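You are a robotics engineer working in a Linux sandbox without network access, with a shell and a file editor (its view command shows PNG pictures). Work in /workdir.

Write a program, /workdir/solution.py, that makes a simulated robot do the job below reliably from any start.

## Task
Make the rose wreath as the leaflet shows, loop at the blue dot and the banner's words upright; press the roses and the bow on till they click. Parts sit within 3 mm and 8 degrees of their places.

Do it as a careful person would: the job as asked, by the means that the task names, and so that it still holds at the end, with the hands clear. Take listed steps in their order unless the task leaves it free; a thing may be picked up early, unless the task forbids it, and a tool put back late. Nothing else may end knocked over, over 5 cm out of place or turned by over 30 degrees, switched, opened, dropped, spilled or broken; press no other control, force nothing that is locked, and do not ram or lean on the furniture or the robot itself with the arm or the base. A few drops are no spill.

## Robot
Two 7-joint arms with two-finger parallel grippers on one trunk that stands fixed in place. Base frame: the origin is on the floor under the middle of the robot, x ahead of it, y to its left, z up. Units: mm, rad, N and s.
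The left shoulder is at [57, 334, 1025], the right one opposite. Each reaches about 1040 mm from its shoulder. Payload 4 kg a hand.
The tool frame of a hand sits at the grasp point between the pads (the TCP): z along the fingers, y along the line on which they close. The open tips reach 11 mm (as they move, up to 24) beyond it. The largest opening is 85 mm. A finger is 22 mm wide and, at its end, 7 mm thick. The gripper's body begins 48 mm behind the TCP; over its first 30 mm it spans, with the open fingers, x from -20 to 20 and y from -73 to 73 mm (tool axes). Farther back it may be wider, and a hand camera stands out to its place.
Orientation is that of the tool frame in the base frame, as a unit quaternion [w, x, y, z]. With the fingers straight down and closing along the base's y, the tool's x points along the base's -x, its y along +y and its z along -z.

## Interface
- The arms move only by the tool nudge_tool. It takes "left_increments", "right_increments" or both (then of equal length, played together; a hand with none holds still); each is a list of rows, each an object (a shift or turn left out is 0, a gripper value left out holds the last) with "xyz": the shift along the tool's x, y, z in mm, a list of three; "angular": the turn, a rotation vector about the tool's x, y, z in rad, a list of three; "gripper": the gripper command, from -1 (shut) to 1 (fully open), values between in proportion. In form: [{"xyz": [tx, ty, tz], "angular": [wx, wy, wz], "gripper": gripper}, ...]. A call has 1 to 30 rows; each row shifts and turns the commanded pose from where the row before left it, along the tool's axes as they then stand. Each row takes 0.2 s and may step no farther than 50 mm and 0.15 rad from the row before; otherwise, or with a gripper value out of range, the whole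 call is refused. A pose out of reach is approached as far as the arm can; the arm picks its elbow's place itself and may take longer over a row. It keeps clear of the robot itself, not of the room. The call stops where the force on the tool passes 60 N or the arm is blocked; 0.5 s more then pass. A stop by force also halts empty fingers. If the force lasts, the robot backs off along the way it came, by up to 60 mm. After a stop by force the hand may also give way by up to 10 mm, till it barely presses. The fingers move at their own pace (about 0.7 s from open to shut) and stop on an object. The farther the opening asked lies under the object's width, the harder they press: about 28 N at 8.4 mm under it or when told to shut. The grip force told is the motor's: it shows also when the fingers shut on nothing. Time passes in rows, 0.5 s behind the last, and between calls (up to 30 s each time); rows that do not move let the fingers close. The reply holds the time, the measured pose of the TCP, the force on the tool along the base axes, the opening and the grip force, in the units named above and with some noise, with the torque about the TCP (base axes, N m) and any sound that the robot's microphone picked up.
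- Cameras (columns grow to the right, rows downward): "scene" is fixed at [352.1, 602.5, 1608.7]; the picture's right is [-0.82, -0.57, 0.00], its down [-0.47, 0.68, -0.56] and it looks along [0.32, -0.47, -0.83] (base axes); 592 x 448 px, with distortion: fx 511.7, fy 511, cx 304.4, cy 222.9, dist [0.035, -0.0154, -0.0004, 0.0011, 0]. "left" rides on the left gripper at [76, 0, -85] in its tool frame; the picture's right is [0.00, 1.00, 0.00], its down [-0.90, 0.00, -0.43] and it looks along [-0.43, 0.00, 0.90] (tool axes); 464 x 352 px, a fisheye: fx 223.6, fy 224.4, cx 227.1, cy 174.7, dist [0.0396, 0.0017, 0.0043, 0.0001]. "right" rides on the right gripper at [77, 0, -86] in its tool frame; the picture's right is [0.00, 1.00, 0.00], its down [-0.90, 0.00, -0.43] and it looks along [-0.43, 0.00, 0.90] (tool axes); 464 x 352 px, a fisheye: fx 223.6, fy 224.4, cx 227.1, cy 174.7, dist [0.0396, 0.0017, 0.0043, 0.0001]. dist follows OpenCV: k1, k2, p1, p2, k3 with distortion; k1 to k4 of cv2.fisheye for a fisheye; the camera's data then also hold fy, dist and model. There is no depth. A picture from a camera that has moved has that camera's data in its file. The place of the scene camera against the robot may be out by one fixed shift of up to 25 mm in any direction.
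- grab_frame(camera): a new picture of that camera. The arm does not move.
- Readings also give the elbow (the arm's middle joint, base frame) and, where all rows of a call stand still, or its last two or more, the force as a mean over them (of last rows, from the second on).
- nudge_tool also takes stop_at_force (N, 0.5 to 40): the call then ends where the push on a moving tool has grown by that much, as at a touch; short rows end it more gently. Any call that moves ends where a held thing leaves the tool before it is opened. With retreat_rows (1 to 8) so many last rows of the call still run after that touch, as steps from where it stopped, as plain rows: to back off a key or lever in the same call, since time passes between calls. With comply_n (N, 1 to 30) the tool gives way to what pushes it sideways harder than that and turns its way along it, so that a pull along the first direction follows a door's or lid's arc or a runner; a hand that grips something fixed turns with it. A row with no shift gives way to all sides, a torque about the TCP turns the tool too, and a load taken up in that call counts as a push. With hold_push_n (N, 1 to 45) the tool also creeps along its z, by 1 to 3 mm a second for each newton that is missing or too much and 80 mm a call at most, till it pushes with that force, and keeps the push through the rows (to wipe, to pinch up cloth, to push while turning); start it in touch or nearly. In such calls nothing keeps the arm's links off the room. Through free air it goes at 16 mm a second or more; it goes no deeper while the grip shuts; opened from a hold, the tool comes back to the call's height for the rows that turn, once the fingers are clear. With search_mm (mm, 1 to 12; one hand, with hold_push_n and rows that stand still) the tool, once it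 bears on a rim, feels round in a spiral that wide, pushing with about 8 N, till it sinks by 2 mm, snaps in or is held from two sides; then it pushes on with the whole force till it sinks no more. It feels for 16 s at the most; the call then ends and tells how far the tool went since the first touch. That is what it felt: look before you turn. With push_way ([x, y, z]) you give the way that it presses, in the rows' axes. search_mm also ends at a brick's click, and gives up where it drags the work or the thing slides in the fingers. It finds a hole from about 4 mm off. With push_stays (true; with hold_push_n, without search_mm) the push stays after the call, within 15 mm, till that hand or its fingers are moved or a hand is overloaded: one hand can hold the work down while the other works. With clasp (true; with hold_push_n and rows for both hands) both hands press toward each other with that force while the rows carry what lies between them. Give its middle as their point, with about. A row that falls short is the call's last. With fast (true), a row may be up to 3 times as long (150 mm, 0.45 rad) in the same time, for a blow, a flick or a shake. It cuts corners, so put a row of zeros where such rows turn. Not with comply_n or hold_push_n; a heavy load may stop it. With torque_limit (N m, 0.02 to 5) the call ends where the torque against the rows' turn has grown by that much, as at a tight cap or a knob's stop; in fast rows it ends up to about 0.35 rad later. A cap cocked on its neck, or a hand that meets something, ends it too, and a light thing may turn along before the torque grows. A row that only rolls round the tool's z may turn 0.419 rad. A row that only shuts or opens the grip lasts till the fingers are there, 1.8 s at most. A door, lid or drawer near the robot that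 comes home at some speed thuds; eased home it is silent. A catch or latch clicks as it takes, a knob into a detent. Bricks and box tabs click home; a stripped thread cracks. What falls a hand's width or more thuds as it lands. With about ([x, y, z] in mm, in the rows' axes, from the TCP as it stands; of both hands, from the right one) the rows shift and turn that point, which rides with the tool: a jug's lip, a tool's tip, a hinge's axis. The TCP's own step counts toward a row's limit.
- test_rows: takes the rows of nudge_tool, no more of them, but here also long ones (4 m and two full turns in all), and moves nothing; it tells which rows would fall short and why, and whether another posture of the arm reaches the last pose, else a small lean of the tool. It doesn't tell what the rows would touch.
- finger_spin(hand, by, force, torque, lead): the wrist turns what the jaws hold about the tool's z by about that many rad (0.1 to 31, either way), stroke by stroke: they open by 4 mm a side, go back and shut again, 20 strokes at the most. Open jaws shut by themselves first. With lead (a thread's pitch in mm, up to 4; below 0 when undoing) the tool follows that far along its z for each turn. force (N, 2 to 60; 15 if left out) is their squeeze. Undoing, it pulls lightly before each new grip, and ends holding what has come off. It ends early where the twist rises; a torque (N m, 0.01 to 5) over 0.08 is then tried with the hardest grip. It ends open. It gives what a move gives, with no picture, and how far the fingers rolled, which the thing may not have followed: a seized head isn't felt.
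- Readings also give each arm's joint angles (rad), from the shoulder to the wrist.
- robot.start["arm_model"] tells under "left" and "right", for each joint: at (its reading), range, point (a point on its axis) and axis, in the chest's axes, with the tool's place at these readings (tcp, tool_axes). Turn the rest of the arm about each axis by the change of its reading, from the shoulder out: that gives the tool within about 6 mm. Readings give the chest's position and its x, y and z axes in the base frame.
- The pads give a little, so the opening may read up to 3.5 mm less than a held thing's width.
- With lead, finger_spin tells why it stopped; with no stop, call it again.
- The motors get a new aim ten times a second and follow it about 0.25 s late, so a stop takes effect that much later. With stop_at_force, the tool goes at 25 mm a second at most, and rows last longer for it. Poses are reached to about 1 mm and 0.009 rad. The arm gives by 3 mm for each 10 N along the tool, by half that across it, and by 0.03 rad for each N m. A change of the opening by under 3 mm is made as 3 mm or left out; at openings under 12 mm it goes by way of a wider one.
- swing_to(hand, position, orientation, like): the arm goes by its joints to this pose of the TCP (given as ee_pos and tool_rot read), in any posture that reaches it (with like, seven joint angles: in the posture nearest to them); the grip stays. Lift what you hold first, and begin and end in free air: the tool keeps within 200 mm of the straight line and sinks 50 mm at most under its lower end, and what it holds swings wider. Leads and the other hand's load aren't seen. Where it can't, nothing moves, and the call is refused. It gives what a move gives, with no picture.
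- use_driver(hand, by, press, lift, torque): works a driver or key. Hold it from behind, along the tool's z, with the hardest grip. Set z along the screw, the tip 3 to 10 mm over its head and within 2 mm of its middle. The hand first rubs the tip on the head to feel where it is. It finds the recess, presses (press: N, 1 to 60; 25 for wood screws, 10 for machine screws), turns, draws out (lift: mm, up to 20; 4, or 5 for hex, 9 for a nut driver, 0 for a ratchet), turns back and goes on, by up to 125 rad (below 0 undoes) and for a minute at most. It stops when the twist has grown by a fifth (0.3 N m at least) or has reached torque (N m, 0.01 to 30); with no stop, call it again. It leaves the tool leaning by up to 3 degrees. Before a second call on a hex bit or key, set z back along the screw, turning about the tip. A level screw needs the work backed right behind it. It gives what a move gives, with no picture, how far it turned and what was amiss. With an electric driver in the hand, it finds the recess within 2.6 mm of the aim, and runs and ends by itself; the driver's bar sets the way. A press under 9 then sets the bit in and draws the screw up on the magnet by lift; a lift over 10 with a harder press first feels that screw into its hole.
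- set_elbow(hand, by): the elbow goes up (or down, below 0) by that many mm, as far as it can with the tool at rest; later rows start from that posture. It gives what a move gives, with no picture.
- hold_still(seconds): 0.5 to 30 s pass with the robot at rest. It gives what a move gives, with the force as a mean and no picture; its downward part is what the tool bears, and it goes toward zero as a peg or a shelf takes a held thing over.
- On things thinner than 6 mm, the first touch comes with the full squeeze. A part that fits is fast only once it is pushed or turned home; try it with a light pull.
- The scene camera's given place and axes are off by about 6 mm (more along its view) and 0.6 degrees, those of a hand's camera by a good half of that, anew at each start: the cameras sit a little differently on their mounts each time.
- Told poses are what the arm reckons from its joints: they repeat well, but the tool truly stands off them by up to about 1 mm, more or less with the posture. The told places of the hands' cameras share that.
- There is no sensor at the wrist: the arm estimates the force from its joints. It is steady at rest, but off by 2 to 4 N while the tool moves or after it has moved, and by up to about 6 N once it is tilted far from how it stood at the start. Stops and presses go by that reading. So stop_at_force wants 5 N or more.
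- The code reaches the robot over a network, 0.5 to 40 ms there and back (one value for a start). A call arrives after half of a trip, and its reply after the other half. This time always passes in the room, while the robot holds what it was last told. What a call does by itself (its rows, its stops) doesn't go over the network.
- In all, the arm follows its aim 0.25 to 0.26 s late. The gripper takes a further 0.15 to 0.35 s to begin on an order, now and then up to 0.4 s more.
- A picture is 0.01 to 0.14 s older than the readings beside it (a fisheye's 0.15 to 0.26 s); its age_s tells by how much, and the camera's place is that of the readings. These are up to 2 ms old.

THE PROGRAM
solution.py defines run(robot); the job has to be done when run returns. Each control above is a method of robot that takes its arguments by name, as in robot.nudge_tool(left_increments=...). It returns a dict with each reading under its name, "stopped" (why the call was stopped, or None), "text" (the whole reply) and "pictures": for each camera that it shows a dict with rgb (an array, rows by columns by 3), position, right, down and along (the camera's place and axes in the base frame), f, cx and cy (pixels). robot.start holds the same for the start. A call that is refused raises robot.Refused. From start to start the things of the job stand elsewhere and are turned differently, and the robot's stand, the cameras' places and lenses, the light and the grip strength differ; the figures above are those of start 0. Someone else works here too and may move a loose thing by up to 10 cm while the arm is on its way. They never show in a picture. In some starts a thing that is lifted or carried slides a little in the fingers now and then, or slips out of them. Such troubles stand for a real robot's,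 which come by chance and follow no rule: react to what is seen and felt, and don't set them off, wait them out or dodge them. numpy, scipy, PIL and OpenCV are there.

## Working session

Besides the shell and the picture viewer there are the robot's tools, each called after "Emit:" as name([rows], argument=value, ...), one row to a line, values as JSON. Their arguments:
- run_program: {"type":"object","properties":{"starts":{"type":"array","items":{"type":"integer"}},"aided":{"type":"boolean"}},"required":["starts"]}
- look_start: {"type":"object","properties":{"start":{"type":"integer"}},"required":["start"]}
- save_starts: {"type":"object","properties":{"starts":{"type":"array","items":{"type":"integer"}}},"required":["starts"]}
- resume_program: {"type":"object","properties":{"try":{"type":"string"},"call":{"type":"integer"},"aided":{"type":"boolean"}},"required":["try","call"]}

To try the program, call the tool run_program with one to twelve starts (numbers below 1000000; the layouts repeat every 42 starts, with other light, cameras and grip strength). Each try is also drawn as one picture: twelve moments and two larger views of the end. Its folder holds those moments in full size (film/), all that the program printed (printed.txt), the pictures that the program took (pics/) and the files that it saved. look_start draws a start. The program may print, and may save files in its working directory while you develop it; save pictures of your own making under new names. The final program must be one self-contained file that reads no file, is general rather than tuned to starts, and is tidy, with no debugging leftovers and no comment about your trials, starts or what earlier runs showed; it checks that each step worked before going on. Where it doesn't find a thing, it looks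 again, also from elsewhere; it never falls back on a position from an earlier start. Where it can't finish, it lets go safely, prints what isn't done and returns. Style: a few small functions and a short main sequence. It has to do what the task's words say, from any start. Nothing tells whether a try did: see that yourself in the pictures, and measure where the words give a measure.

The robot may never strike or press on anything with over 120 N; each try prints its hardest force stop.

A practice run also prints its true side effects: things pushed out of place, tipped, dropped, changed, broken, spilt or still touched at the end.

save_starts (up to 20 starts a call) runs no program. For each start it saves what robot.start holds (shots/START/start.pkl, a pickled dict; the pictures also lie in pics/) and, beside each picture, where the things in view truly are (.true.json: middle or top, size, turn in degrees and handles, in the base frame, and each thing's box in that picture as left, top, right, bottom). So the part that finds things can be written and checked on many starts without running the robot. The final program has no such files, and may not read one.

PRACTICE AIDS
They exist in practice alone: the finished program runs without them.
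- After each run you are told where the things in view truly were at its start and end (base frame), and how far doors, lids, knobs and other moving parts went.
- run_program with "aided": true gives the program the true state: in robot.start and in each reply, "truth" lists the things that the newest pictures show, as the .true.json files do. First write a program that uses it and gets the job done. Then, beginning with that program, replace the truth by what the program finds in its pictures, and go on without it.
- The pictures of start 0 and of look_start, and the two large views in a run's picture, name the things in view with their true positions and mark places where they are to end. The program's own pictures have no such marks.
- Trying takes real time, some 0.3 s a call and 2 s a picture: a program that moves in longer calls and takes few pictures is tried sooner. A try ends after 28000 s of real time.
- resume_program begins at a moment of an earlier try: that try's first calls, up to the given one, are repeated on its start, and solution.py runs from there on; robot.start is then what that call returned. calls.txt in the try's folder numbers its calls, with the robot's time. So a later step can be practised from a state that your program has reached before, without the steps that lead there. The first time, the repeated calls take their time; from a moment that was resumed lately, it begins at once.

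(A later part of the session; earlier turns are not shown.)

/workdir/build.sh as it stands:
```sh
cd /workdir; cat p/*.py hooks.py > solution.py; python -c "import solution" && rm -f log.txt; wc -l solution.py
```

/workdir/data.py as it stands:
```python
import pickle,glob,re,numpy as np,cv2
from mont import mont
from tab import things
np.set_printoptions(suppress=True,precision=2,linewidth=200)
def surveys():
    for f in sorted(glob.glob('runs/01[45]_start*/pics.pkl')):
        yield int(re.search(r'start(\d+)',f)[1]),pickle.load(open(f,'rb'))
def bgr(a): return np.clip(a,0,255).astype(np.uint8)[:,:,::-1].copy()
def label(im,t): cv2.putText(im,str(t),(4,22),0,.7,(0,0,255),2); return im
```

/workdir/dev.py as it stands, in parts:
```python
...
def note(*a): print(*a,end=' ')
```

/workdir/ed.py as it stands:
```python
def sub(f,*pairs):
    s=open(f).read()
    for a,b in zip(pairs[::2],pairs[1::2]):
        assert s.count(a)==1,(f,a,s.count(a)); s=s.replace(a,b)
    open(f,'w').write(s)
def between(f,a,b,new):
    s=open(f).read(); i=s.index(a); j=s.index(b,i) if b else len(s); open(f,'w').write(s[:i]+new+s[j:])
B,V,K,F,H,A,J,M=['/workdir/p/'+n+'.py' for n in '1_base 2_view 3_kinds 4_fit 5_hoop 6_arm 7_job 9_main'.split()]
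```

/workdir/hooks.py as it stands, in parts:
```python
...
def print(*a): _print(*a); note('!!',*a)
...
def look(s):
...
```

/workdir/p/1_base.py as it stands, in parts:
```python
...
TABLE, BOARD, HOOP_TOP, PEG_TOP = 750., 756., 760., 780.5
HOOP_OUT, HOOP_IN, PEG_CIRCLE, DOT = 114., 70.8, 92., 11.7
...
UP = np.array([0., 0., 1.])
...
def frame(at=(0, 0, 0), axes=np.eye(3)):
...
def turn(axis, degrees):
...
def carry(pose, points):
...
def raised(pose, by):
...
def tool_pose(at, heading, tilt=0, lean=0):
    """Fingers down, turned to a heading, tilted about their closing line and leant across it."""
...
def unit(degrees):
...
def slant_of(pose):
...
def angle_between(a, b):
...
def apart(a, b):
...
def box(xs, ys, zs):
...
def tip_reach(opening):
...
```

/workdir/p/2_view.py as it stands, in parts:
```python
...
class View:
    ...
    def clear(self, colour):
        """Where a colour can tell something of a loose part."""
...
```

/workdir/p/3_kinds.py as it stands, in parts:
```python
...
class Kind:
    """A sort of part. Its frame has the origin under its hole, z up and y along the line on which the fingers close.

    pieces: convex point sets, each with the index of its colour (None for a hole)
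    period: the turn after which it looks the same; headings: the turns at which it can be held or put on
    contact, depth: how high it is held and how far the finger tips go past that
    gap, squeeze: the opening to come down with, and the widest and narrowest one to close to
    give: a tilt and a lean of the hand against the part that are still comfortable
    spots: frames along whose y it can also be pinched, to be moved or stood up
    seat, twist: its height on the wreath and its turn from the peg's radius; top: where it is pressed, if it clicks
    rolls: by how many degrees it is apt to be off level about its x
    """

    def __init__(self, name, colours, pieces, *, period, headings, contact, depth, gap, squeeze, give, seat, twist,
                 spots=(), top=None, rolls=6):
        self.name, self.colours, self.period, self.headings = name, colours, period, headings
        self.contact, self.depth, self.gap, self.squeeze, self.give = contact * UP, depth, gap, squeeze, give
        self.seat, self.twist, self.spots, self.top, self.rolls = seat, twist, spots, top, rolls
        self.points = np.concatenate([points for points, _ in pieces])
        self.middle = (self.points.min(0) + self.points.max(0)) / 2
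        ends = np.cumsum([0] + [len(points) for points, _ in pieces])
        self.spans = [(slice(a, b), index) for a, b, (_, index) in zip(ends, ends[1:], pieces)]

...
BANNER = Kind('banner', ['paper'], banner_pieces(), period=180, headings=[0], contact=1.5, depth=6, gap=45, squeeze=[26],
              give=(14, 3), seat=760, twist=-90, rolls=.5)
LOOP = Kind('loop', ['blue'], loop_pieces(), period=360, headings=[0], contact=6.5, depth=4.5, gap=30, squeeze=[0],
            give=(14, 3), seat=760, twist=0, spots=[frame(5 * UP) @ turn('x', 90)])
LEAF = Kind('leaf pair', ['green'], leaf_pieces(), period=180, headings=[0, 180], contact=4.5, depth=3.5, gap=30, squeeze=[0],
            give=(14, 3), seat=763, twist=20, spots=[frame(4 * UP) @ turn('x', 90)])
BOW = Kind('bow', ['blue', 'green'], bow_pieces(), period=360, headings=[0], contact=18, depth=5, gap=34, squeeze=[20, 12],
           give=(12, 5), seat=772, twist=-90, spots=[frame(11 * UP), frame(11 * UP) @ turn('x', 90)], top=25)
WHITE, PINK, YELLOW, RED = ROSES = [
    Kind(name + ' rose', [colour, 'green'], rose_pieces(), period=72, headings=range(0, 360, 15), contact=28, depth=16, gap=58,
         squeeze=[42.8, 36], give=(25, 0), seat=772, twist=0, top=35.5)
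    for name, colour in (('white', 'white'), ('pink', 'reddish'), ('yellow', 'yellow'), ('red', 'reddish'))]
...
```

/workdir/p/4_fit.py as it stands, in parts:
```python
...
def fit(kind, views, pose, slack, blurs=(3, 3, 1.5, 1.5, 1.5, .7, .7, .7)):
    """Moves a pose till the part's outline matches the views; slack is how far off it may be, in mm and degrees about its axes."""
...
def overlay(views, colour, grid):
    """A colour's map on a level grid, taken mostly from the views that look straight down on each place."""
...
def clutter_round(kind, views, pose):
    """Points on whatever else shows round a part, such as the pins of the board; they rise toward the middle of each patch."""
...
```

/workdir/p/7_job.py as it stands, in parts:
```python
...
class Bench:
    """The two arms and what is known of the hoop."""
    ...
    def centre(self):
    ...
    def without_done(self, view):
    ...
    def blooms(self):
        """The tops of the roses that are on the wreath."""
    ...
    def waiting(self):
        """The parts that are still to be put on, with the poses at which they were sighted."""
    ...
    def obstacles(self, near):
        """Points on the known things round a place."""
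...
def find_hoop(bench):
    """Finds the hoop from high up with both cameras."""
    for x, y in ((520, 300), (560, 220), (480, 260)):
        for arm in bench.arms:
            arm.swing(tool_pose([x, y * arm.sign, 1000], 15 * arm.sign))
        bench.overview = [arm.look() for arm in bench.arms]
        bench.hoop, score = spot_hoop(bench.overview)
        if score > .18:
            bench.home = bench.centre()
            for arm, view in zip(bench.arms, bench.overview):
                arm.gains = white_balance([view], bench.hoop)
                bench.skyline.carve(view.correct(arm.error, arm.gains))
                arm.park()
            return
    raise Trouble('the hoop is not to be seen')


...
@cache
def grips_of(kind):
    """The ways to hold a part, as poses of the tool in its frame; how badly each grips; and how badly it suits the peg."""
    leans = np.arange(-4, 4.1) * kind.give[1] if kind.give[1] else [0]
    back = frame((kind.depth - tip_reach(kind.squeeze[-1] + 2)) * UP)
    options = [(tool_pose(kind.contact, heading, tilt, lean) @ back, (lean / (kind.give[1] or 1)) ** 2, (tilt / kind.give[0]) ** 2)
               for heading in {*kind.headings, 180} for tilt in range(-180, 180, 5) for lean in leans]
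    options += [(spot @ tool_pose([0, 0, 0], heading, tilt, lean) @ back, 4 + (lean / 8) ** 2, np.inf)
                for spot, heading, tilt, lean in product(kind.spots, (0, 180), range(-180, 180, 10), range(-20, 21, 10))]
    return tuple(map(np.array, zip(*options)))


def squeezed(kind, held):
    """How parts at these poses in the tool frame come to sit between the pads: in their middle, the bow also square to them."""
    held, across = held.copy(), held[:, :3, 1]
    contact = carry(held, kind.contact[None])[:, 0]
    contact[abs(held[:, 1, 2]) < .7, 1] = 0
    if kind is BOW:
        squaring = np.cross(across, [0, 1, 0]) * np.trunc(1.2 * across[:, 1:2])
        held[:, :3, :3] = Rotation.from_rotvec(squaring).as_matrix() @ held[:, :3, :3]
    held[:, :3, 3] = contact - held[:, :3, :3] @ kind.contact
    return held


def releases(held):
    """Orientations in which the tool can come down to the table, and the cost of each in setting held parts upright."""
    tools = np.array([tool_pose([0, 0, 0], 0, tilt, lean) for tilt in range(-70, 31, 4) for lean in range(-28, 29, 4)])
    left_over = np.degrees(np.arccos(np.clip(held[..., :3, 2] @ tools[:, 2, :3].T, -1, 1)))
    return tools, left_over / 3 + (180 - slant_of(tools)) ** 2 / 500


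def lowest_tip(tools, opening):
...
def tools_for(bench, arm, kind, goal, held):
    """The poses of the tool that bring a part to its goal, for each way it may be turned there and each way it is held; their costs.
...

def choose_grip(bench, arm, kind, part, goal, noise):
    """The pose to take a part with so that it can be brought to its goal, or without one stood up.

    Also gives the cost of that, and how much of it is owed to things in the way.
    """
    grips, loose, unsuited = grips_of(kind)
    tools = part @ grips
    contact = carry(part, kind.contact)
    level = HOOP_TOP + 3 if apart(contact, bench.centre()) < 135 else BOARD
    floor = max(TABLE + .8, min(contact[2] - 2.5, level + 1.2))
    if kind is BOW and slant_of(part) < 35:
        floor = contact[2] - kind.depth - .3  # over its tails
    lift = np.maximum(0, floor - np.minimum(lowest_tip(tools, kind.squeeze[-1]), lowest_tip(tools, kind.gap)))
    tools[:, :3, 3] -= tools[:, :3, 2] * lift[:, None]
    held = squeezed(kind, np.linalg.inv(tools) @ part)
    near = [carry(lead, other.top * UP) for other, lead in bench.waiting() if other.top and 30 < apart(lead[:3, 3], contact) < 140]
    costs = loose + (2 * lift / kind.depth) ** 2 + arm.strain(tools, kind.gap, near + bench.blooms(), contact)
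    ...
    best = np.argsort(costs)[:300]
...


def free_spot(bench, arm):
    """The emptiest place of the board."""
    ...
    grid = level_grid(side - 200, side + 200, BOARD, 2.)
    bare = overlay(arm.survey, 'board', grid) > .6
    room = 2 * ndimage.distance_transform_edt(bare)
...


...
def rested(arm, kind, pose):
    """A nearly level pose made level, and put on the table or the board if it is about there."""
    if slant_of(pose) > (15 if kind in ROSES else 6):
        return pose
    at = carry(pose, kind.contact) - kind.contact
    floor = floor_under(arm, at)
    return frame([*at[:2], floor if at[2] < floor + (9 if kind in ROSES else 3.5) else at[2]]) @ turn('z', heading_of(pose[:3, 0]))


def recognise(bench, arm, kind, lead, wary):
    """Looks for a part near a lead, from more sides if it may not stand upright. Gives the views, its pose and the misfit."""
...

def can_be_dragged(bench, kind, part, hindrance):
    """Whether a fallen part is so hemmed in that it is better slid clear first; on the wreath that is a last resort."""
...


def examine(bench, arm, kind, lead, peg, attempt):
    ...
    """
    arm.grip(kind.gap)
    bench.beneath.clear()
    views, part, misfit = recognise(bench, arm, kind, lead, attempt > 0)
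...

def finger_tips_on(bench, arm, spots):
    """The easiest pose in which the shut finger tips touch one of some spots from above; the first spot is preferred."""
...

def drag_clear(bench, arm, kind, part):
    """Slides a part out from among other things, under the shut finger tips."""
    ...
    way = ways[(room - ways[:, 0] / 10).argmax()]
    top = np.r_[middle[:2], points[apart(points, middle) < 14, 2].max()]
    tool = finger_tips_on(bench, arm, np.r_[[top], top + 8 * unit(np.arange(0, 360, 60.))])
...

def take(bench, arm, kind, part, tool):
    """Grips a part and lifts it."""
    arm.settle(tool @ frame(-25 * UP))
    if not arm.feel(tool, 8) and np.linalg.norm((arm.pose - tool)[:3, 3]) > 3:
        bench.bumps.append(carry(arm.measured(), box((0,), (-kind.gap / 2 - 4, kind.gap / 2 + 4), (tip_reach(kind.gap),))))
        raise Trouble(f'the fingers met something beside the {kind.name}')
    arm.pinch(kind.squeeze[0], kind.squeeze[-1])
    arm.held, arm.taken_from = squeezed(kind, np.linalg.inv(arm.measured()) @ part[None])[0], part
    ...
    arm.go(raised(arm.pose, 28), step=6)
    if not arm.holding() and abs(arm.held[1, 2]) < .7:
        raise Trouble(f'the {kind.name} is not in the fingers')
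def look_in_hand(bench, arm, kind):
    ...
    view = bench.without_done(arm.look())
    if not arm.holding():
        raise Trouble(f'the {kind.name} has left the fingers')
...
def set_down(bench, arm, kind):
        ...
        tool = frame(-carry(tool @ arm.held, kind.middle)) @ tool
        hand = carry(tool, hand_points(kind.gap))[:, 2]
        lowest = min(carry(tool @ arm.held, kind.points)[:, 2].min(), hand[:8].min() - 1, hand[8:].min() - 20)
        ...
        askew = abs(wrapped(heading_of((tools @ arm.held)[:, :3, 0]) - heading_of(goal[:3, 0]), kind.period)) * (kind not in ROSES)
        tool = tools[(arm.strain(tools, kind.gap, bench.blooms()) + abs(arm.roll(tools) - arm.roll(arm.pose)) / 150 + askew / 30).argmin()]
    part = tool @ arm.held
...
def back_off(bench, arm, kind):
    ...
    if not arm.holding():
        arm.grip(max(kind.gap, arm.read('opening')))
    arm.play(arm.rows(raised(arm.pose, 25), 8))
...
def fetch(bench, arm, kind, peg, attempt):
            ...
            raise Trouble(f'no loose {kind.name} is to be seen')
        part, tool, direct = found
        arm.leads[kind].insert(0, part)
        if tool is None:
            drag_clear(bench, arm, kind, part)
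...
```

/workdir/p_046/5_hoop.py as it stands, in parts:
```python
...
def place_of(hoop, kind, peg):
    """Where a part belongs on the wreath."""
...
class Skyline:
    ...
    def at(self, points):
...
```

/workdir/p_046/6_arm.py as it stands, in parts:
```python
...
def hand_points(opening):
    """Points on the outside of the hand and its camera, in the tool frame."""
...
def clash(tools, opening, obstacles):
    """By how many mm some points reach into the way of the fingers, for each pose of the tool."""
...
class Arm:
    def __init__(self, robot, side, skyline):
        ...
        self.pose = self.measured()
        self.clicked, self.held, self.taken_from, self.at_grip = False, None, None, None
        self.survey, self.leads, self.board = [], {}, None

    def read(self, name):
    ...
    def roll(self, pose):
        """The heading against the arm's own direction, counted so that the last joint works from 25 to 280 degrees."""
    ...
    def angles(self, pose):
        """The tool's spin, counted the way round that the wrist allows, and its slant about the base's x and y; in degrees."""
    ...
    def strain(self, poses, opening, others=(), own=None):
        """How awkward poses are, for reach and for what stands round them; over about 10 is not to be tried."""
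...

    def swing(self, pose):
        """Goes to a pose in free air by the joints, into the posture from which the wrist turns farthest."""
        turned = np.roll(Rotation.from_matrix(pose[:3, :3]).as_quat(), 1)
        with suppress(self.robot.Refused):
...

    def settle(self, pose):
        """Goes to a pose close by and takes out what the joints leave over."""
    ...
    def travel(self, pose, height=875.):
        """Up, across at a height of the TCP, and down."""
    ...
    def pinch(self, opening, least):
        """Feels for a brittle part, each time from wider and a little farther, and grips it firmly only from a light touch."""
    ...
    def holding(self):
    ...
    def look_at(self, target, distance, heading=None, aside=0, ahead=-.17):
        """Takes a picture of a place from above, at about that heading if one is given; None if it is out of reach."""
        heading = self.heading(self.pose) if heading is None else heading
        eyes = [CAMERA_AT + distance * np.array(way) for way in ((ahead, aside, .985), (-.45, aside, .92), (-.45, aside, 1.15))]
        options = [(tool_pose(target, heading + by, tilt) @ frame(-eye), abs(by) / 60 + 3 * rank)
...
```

```bash
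cd /workdir && python - <<'E'
from ed import *
sub(K,"    spots: frames along whose y it can also be pinched, to be moved or stood up\n","",
"twist,\n                 spots=(), top=None, rolls=6):","twist,\n                 top=None, rolls=6):",
"self.seat, self.twist, self.spots, self.top, self.rolls = seat, twist, spots, top, rolls","self.seat, self.twist, self.top, self.rolls = seat, twist, top, rolls",
", spots=[frame(5 * UP) @ turn('x', 90)])",")",", spots=[frame(4 * UP) @ turn('x', 90)])",")"," spots=[frame(11 * UP), frame(11 * UP) @ turn('x', 90)],","")
between(J,"@cache\ndef grips_of(kind):","def squeezed(",'''class Hold:
    """A family of grips on a part: poses of the tool in its frame, how badly each grips, and how badly it suits the peg."""

    def __init__(self, gap, squeeze, options):
        self.gap, self.squeeze = gap, squeeze
        self.grips, self.loose, self.unsuited = map(np.array, zip(*options))


@cache
def holds_of(kind):
    """The usual way to hold a part, and other ways for one that has fallen."""
    def grip(spot, heading, tilt, lean=0, aside=0, depth=kind.depth, opening=kind.squeeze[-1] + 2):
        return spot @ tool_pose([0, 0, 0], heading, tilt, lean) @ frame([aside, 0, depth - tip_reach(opening)])

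    tilts = range(-180, 180, 5) if kind in ROSES else range(-100, 101, 5)
    leans = np.arange(-4, 4.1) * kind.give[1] if kind.give[1] else [0]
    usual = [(grip(frame(kind.contact), heading, tilt, lean), (lean / (kind.give[1] or 1)) ** 2, (tilt / kind.give[0]) ** 2)
             for heading, tilt, lean in product({*kind.headings, 180}, tilts, leans)]
    holds = [Hold(kind.gap, kind.squeeze, usual)]
    all_round = list(product((0, 180), range(-180, 180, 10), range(-20, 21, 10)))
    if kind is BOW:
        ends = frame(15.8 * UP) @ turn('z', 90)
        holds.append(Hold(74, [63.5, 54], [(grip(ends, *angles, opening=59), 2 + (angles[2] / 5) ** 2, np.inf) for angles in all_round]))
    if kind in (LEAF, LOOP):
        faces, beneath = frame(kind.middle * UP) @ turn('x', 90), frame(3.3 * UP) @ turn('x', 180) @ turn('z', 90 * (kind is LEAF))
        by_faces = [(grip(faces, *angles), 4 + (angles[2] / 8) ** 2, np.inf) for angles in all_round]
        by_corners = [(grip(beneath, heading, side * tilt, aside=-8.5 * side, depth=1), 2, np.inf)
                      for heading, side, tilt in product((0, 180), (-1, 1), range(15, 91, 5))]
        holds += [Hold(23, [0], [(pose, loose + 1.5, unsuited) for pose, loose, unsuited in usual]), Hold(20, [0], by_faces), Hold(26, [0], by_corners)]
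    return holds


''')
between(J,"def choose_grip(","def free_spot(",'''def weigh_grips(bench, arm, kind, hold, part, goal):
    """The likelier poses of the tool for one hold on a part, their costs, and how much of these is owed to things in the way."""
    tools = part @ hold.grips
    contact = carry(part, kind.contact)
    level = HOOP_TOP + 3 if apart(contact, bench.centre()) < 135 else BOARD
    floor = max(TABLE + .8, min(contact[2] - 2.5, level + 1.2))
    if kind is BOW and slant_of(part) < 35 and hold.gap == kind.gap:
        floor = contact[2] - kind.depth - .3  # over its tails
    elif kind is BOW:
        floor = min(floor, carry(part, kind.points)[:, 2].min() + 1.5)
    lift = np.maximum(0, floor - np.minimum(lowest_tip(tools, hold.squeeze[-1]), lowest_tip(tools, hold.gap)))
    tools[:, :3, 3] -= tools[:, :3, 2] * lift[:, None]
    held = squeezed(kind, np.linalg.inv(tools) @ part)
    near = [carry(lead, other.top * UP) for other, lead in bench.waiting() if other.top and 30 < apart(lead[:3, 3], contact) < 140]
    costs = hold.loose + (2 * lift / kind.depth) ** 2 + arm.strain(tools, hold.gap, near + bench.blooms(), contact)
    costs += abs(arm.roll(tools) - arm.roll(arm.pose)) / 150 + 1e3 * (slant_of(tools) < 105)
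    costs += releases(held)[1].min(1) if goal is None else hold.unsuited
    best = np.argsort(costs)[:300]
    hindrance = 3 * clash(tools[best], hold.gap, bench.obstacles(contact))
    return tools[best], costs[best] + hindrance + (0 if goal is None else tools_for(bench, arm, kind, goal, held[best])[1].min(0)), hindrance


def choose_grip(bench, arm, kind, part, goal, noise):
    """How to take a part so that it can be brought to its goal, or without one stood up: the cost, the hindrance, the tool's pose and the hold."""
    options = [(cost, hindrance, tool, hold) for hold in holds_of(kind)
               for tool, cost, hindrance in zip(*weigh_grips(bench, arm, kind, hold, part, goal))]
    return min(options, key=lambda option: option[0] + noise * bench.dice.random())


''')
sub(J,"    return tools, left_over / 3 + (180 - slant_of(tools)) ** 2 / 500","    return tools, left_over / 4 + (180 - slant_of(tools)) ** 2 / 1000",
"""    bare = overlay(arm.survey, 'board', grid) > .6""","""    bare = overlay(arm.survey + arm.close_up, 'board', grid) > .7""",
'''if it is about there."""
''','''if it is about there."""
    if kind is LEAF and slant_of(pose) > 174:
        over = frame(7.4 * UP) @ turn('x', 180)
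        return rested(arm, kind, pose @ over) @ over
''')
between(J,"def can_be_dragged(","def finger_tips_on(",'''def is_hemmed_in(bench, kind, part, hindrance):
    """Whether a fallen part is better slid clear before it is gripped; on the wreath that is a last resort."""
    fallen = slant_of(part) > 35 if kind.top else kind is not BANNER and carry(part, kind.contact)[2] < BOARD + 9.3
    on_wreath = HOOP_IN < apart(carry(part, kind.middle), bench.centre()) < HOOP_OUT
    return hindrance > 30 if on_wreath else fallen and hindrance > (12 if kind in ROSES else 4)


def examine(bench, arm, kind, lead, peg, attempt):
    """Looks at a part, at last from over its grip.

    Gives its pose, the tool's pose, the hold (None if it has to be dragged clear) and whether it can go straight to its peg.
    """
    arm.grip(kind.gap)
    bench.beneath.clear()
    views, part, misfit = recognise(bench, arm, kind, lead, attempt > 0)
    bench.clutter, arm.close_up = [clutter_round(kind, views, part)] if len(views) > 1 else [], views
    hover, noise = None, attempt / 2
    for _ in range(4):
        if misfit > min(.3 + .03 * attempt, .45) * (.6 if kind is WHITE else 1):
            note('poor', part, misfit)
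            return None
        cost, hindrance, tool, hold = choose_grip(bench, arm, kind, rested(arm, kind, part), place_of(bench.hoop, kind, peg), noise)
        direct = kind is BANNER or cost < 12 + 4 * attempt and slant_of(part) < (15 if kind in ROSES else 40)
        if not direct:
            cost, hindrance, tool, hold = choose_grip(bench, arm, kind, rested(arm, kind, part), None, noise)
        note('plan', kind.name, part, misfit, direct, cost, hindrance, hold.gap, arm.angles(tool))
        if (attempt % 4 < 3 or cost > 70) and is_hemmed_in(bench, kind, part, hindrance + max(0, cost - 50)):
            return part, tool, None, False
        if cost > 70:
            return None
        if hover is not None and np.linalg.norm((tool @ frame(-32 * UP) - hover)[:3, 3]) < 12 and angle_between(tool, hover) < 20:
            return part, tool, hold, direct
        hover = tool @ frame(-32 * UP)
        arm.travel(hover, max(hover[2, 3] + 20, 850))
        views.append(bench.without_done(arm.look()))
        part, misfit = fit(kind, views, part, (5, 5, 8, kind.rolls, 6, 10))
        level = rested(arm, kind, part)
        if level is not part:
            part, misfit = fit(kind, views, level, (5, 5, .1 if level[2, 3] in (TABLE, BOARD) else 3, .2, .2, 10), (1.5, .7, .7))
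        noise = 0
    return None


''')
between(J,"def drag_clear(","    top = np.r_[middle[:2]",'''def way_out(bench, arm, kind, part):
    """The shift that takes a part past the things round it to where there is most room for the fingers."""
    points, contact = carry(part, kind.points), carry(part, kind.contact)
    filled = KDTree(np.concatenate([(points[span, None, :2] + points[span, :2]).reshape(-1, 2) / 2 for span, _ in kind.spans]))
    things = bench.obstacles(contact)

    def worth(way):
        rubbing = sum(max(0, 3 - filled.query((things - share * way)[:, :2])[0].min(initial=3)) for share in (.25, .5, .75, 1))
        over_edge = max(0, min(contact[0], arm.board[:, 0].min() + 15) - (contact + way)[0])
        room = apart(things, contact + way).min(initial=26 + kind.gap / 4)
        return room - 3 * rubbing - over_edge - 30 * (bench.skyline.at(points + way).max() > 830) - apart(way, 0) / 10

    return max((length * unit(heading) for length in (14, 28, 44) for heading in range(0, 360, 15)), key=worth)


def drag_clear(bench, arm, kind, part):
    """Slides a part out from among other things, under the shut finger tips."""
    bench.bumps.clear()
    points, middle, way = carry(part, kind.points), carry(part, kind.middle), way_out(bench, arm, kind, part)
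''')
sub(J,'''def take(bench, arm, kind, part, tool):
    """Grips a part and lifts it."""
''','''def take(bench, arm, kind, part, tool, hold):
    """Grips a part and lifts it."""
    arm.gap = max(hold.gap, kind.gap)
    if hold.gap != kind.gap:
        arm.grip(hold.gap)
''',"box((0,), (-kind.gap / 2 - 4, kind.gap / 2 + 4), (tip_reach(kind.gap),))","box((0,), (-hold.gap / 2 - 4, hold.gap / 2 + 4), (tip_reach(hold.gap),))",
"arm.pinch(kind.squeeze[0], kind.squeeze[-1])","arm.pinch(hold.squeeze[0], hold.squeeze[-1])",
"if not arm.holding() and abs(arm.held[1, 2]) < .7:","if not arm.holding():",
"""    arm.grip(kind.gap)
    pose, tips""","""    arm.grip(arm.gap)
    pose, tips""",
"hand = carry(tool, hand_points(kind.gap))[:, 2]","hand = carry(tool, hand_points(arm.gap))[:, 2]",
"tool = tools[(arm.strain(tools, kind.gap, bench.blooms()) + abs","tool = tools[(arm.strain(tools, arm.gap, bench.blooms()) + abs",
"arm.grip(max(kind.gap, arm.read('opening')))","arm.grip(max(arm.gap, arm.read('opening')))",
"part, tool, direct = found","part, tool, hold, direct = found","        if tool is None:","        if hold is None:",
"take(bench, arm, kind, part, tool)\n","take(bench, arm, kind, part, tool, hold)\n",
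"arm.swing(tool_pose([x, y * arm.sign, 1000], 15 * arm.sign))","arm.swing(x, y)")
sub(A,"self.clicked, self.held, self.taken_from, self.at_grip = False, None, None, None","self.clicked, self.held, self.gap, self.taken_from, self.at_grip = False, None, 85, None, None",
"self.survey, self.leads, self.board = [], {}, None","self.survey, self.close_up, self.leads, self.board = [], [], {}, None",
'''    def swing(self, pose):
        """Goes to a pose in free air by the joints, into the posture from which the wrist turns farthest."""
''','''    def swing(self, ahead, out):
        """Goes high over a place on its own side by the joints, into the posture from which the wrist turns farthest."""
        pose = tool_pose([ahead, out * self.sign, 1000], 15 * self.sign)
''',
"""        heading = self.heading(self.pose) if heading is None else heading
""","""        self.untwist()
        heading = self.heading(self.pose) if heading is None else heading
""",
"    def settle(self, pose):",'''    def untwist(self):
        """A steep slant of the hand can leave the wrist bent the wrong way, where it soon comes to its stops."""
        if self.read('joint angles')[5] < 0:
            with suppress(Trouble):
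                self.travel(tool_pose([500, 330 * self.sign, 1000], self.heading(self.pose)), 950)
            self.swing(520, 300)

    def settle(self, pose):''')
E
sh build.sh; cat > t43.py <<'E'
from dev import *
import time
class Rb:
    start={f'{s}_{k}':v for s in('left','right') for k,v in dict(ee_pos=[550,250*(1 if s=='left' else -1),850],tool_rot=[0,0,1,0],opening=30).items()}
b=Bench(Rb); b.hoop=np.array([600,-50,0.]); b.skyline.height[:]=750
for kind,arm,y in ((LEAF,b.left,250),(LOOP,b.left,250),(BOW,b.right,-350)):
    arm.board=np.float32([[450,y-150],[750,y-150],[750,y+150],[450,y+150]])
    for name,R in (('over',turn('x',180)),('edge63',turn('x',63)),('edge90',turn('x',90)),('edge-70',turn('x',-70)),('pitch30',turn('y',30))):
      for h in (0,90):
        p=frame([600,y,0])@turn('z',h)@R; p=raised(p,756-carry(p,kind.points)[:,2].min()); t=time.time()
        c,hi,tool,hold=choose_grip(b,arm,kind,p,None,0); held=squeezed(kind,np.linalg.inv(tool)@p[None])[0]
        T,C=releases(held); r=T[C.argmin()]
        print(kind.name,name,h,'cost %.1f gap %d'%(c,hold.gap),'pick slant %.0f'%(180-slant_of(tool)),'low %.1f'%lowest_tip(tool,hold.gap),'release %.0f -> %.0f'%(180-slant_of(r),slant_of(r@held)),'%.2fs'%(time.time()-t))
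E
python t43.py
```

```text
1569 solution.py
leaf pair over 0 cost 28.7 gap 26 pick slant 35 low 758.1 release 72 -> 73 0.13s
leaf pair over 90 cost 30.3 gap 26 pick slant 30 low 758.3 release 72 -> 78 0.08s
leaf pair edge63 0 cost 16.2 gap 26 pick slant 27 low 757.2 release 70 -> 20 0.08s
leaf pair edge63 90 cost 17.3 gap 26 pick slant 27 low 757.2 release 70 -> 20 0.08s
leaf pair edge90 0 cost 12.5 gap 26 pick slant 0 low 766.1 release 70 -> 20 0.09s
leaf pair edge90 90 cost 13.1 gap 26 pick slant 0 low 766.1 release 70 -> 20 0.08s
leaf pair edge-70 0 cost 19.4 gap 26 pick slant 20 low 757.8 release 30 -> 60 0.08s
leaf pair edge-70 90 cost 19.9 gap 26 pick slant 20 low 757.8 release 30 -> 60 0.08s
leaf pair pitch30 0 cost 2.1 gap 30 pick slant 15 low 768.6 release 14 -> 1 0.08s
leaf pair pitch30 90 cost 1.4 gap 30 pick slant 20 low 767.8 release 10 -> 0 0.08s
loop over 0 cost 30.3 gap 26 pick slant 30 low 761.5 release 72 -> 78 0.13s
loop over 90 cost 28.7 gap 26 pick slant 35 low 761.3 release 72 -> 73 0.08s
loop edge63 0 cost 21.1 gap 20 pick slant 17 low 760.2 release 28 -> 52 0.08s
loop edge63 90 cost 20.5 gap 20 pick slant 17 low 760.2 release 28 -> 52 0.08s
loop edge90 0 cost 20.8 gap 20 pick slant 10 low 761.6 release 28 -> 52 0.08s
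loop edge90 90 cost 20.1 gap 20 pick slant 10 low 761.6 release 28 -> 52 0.08s
loop edge-70 0 cost 20.8 gap 20 pick slant 10 low 762.4 release 28 -> 52 0.09s
loop edge-70 90 cost 20.1 gap 20 pick slant 10 low 762.4 release 28 -> 52 0.08s
loop pitch30 0 cost 2.1 gap 30 pick slant 15 low 777.2 release 14 -> 1 0.08s
loop pitch30 90 cost 1.4 gap 30 pick slant 20 low 776.4 release 10 -> 0 0.08s
bow over 0 cost 32.9 gap 74 pick slant 20 low 762.4 release 72 -> 88 0.09s
bow over 90 cost 33.4 gap 74 pick slant 20 low 762.4 release 72 -> 88 0.05s
bow edge63 0 cost 5.5 gap 74 pick slant 33 low 783.1 release 30 -> 0 0.05s
bow edge63 90 cost 6.0 gap 74 pick slant 13 low 786.6 release 50 -> 0 0.05s
bow edge90 0 cost 9.3 gap 74 pick slant 30 low 783.5 release 58 -> 2 0.05s
bow edge90 90 cost 8.8 gap 74 pick slant 20 low 785.2 release 70 -> 0 0.05s
bow edge-70 0 cost 5.9 gap 74 pick slant 20 low 764.4 release 50 -> 0 0.05s
bow edge-70 90 cost 9.8 gap 74 pick slant 20 low 764.4 release 30 -> 20 0.05s
bow pitch30 0 cost 2.0 gap 34 pick slant 0 low 772.9 release 30 -> 0 0.05s
bow pitch30 90 cost 1.4 gap 34 pick slant 0 low 772.9 release 30 -> 0 0.04s
```

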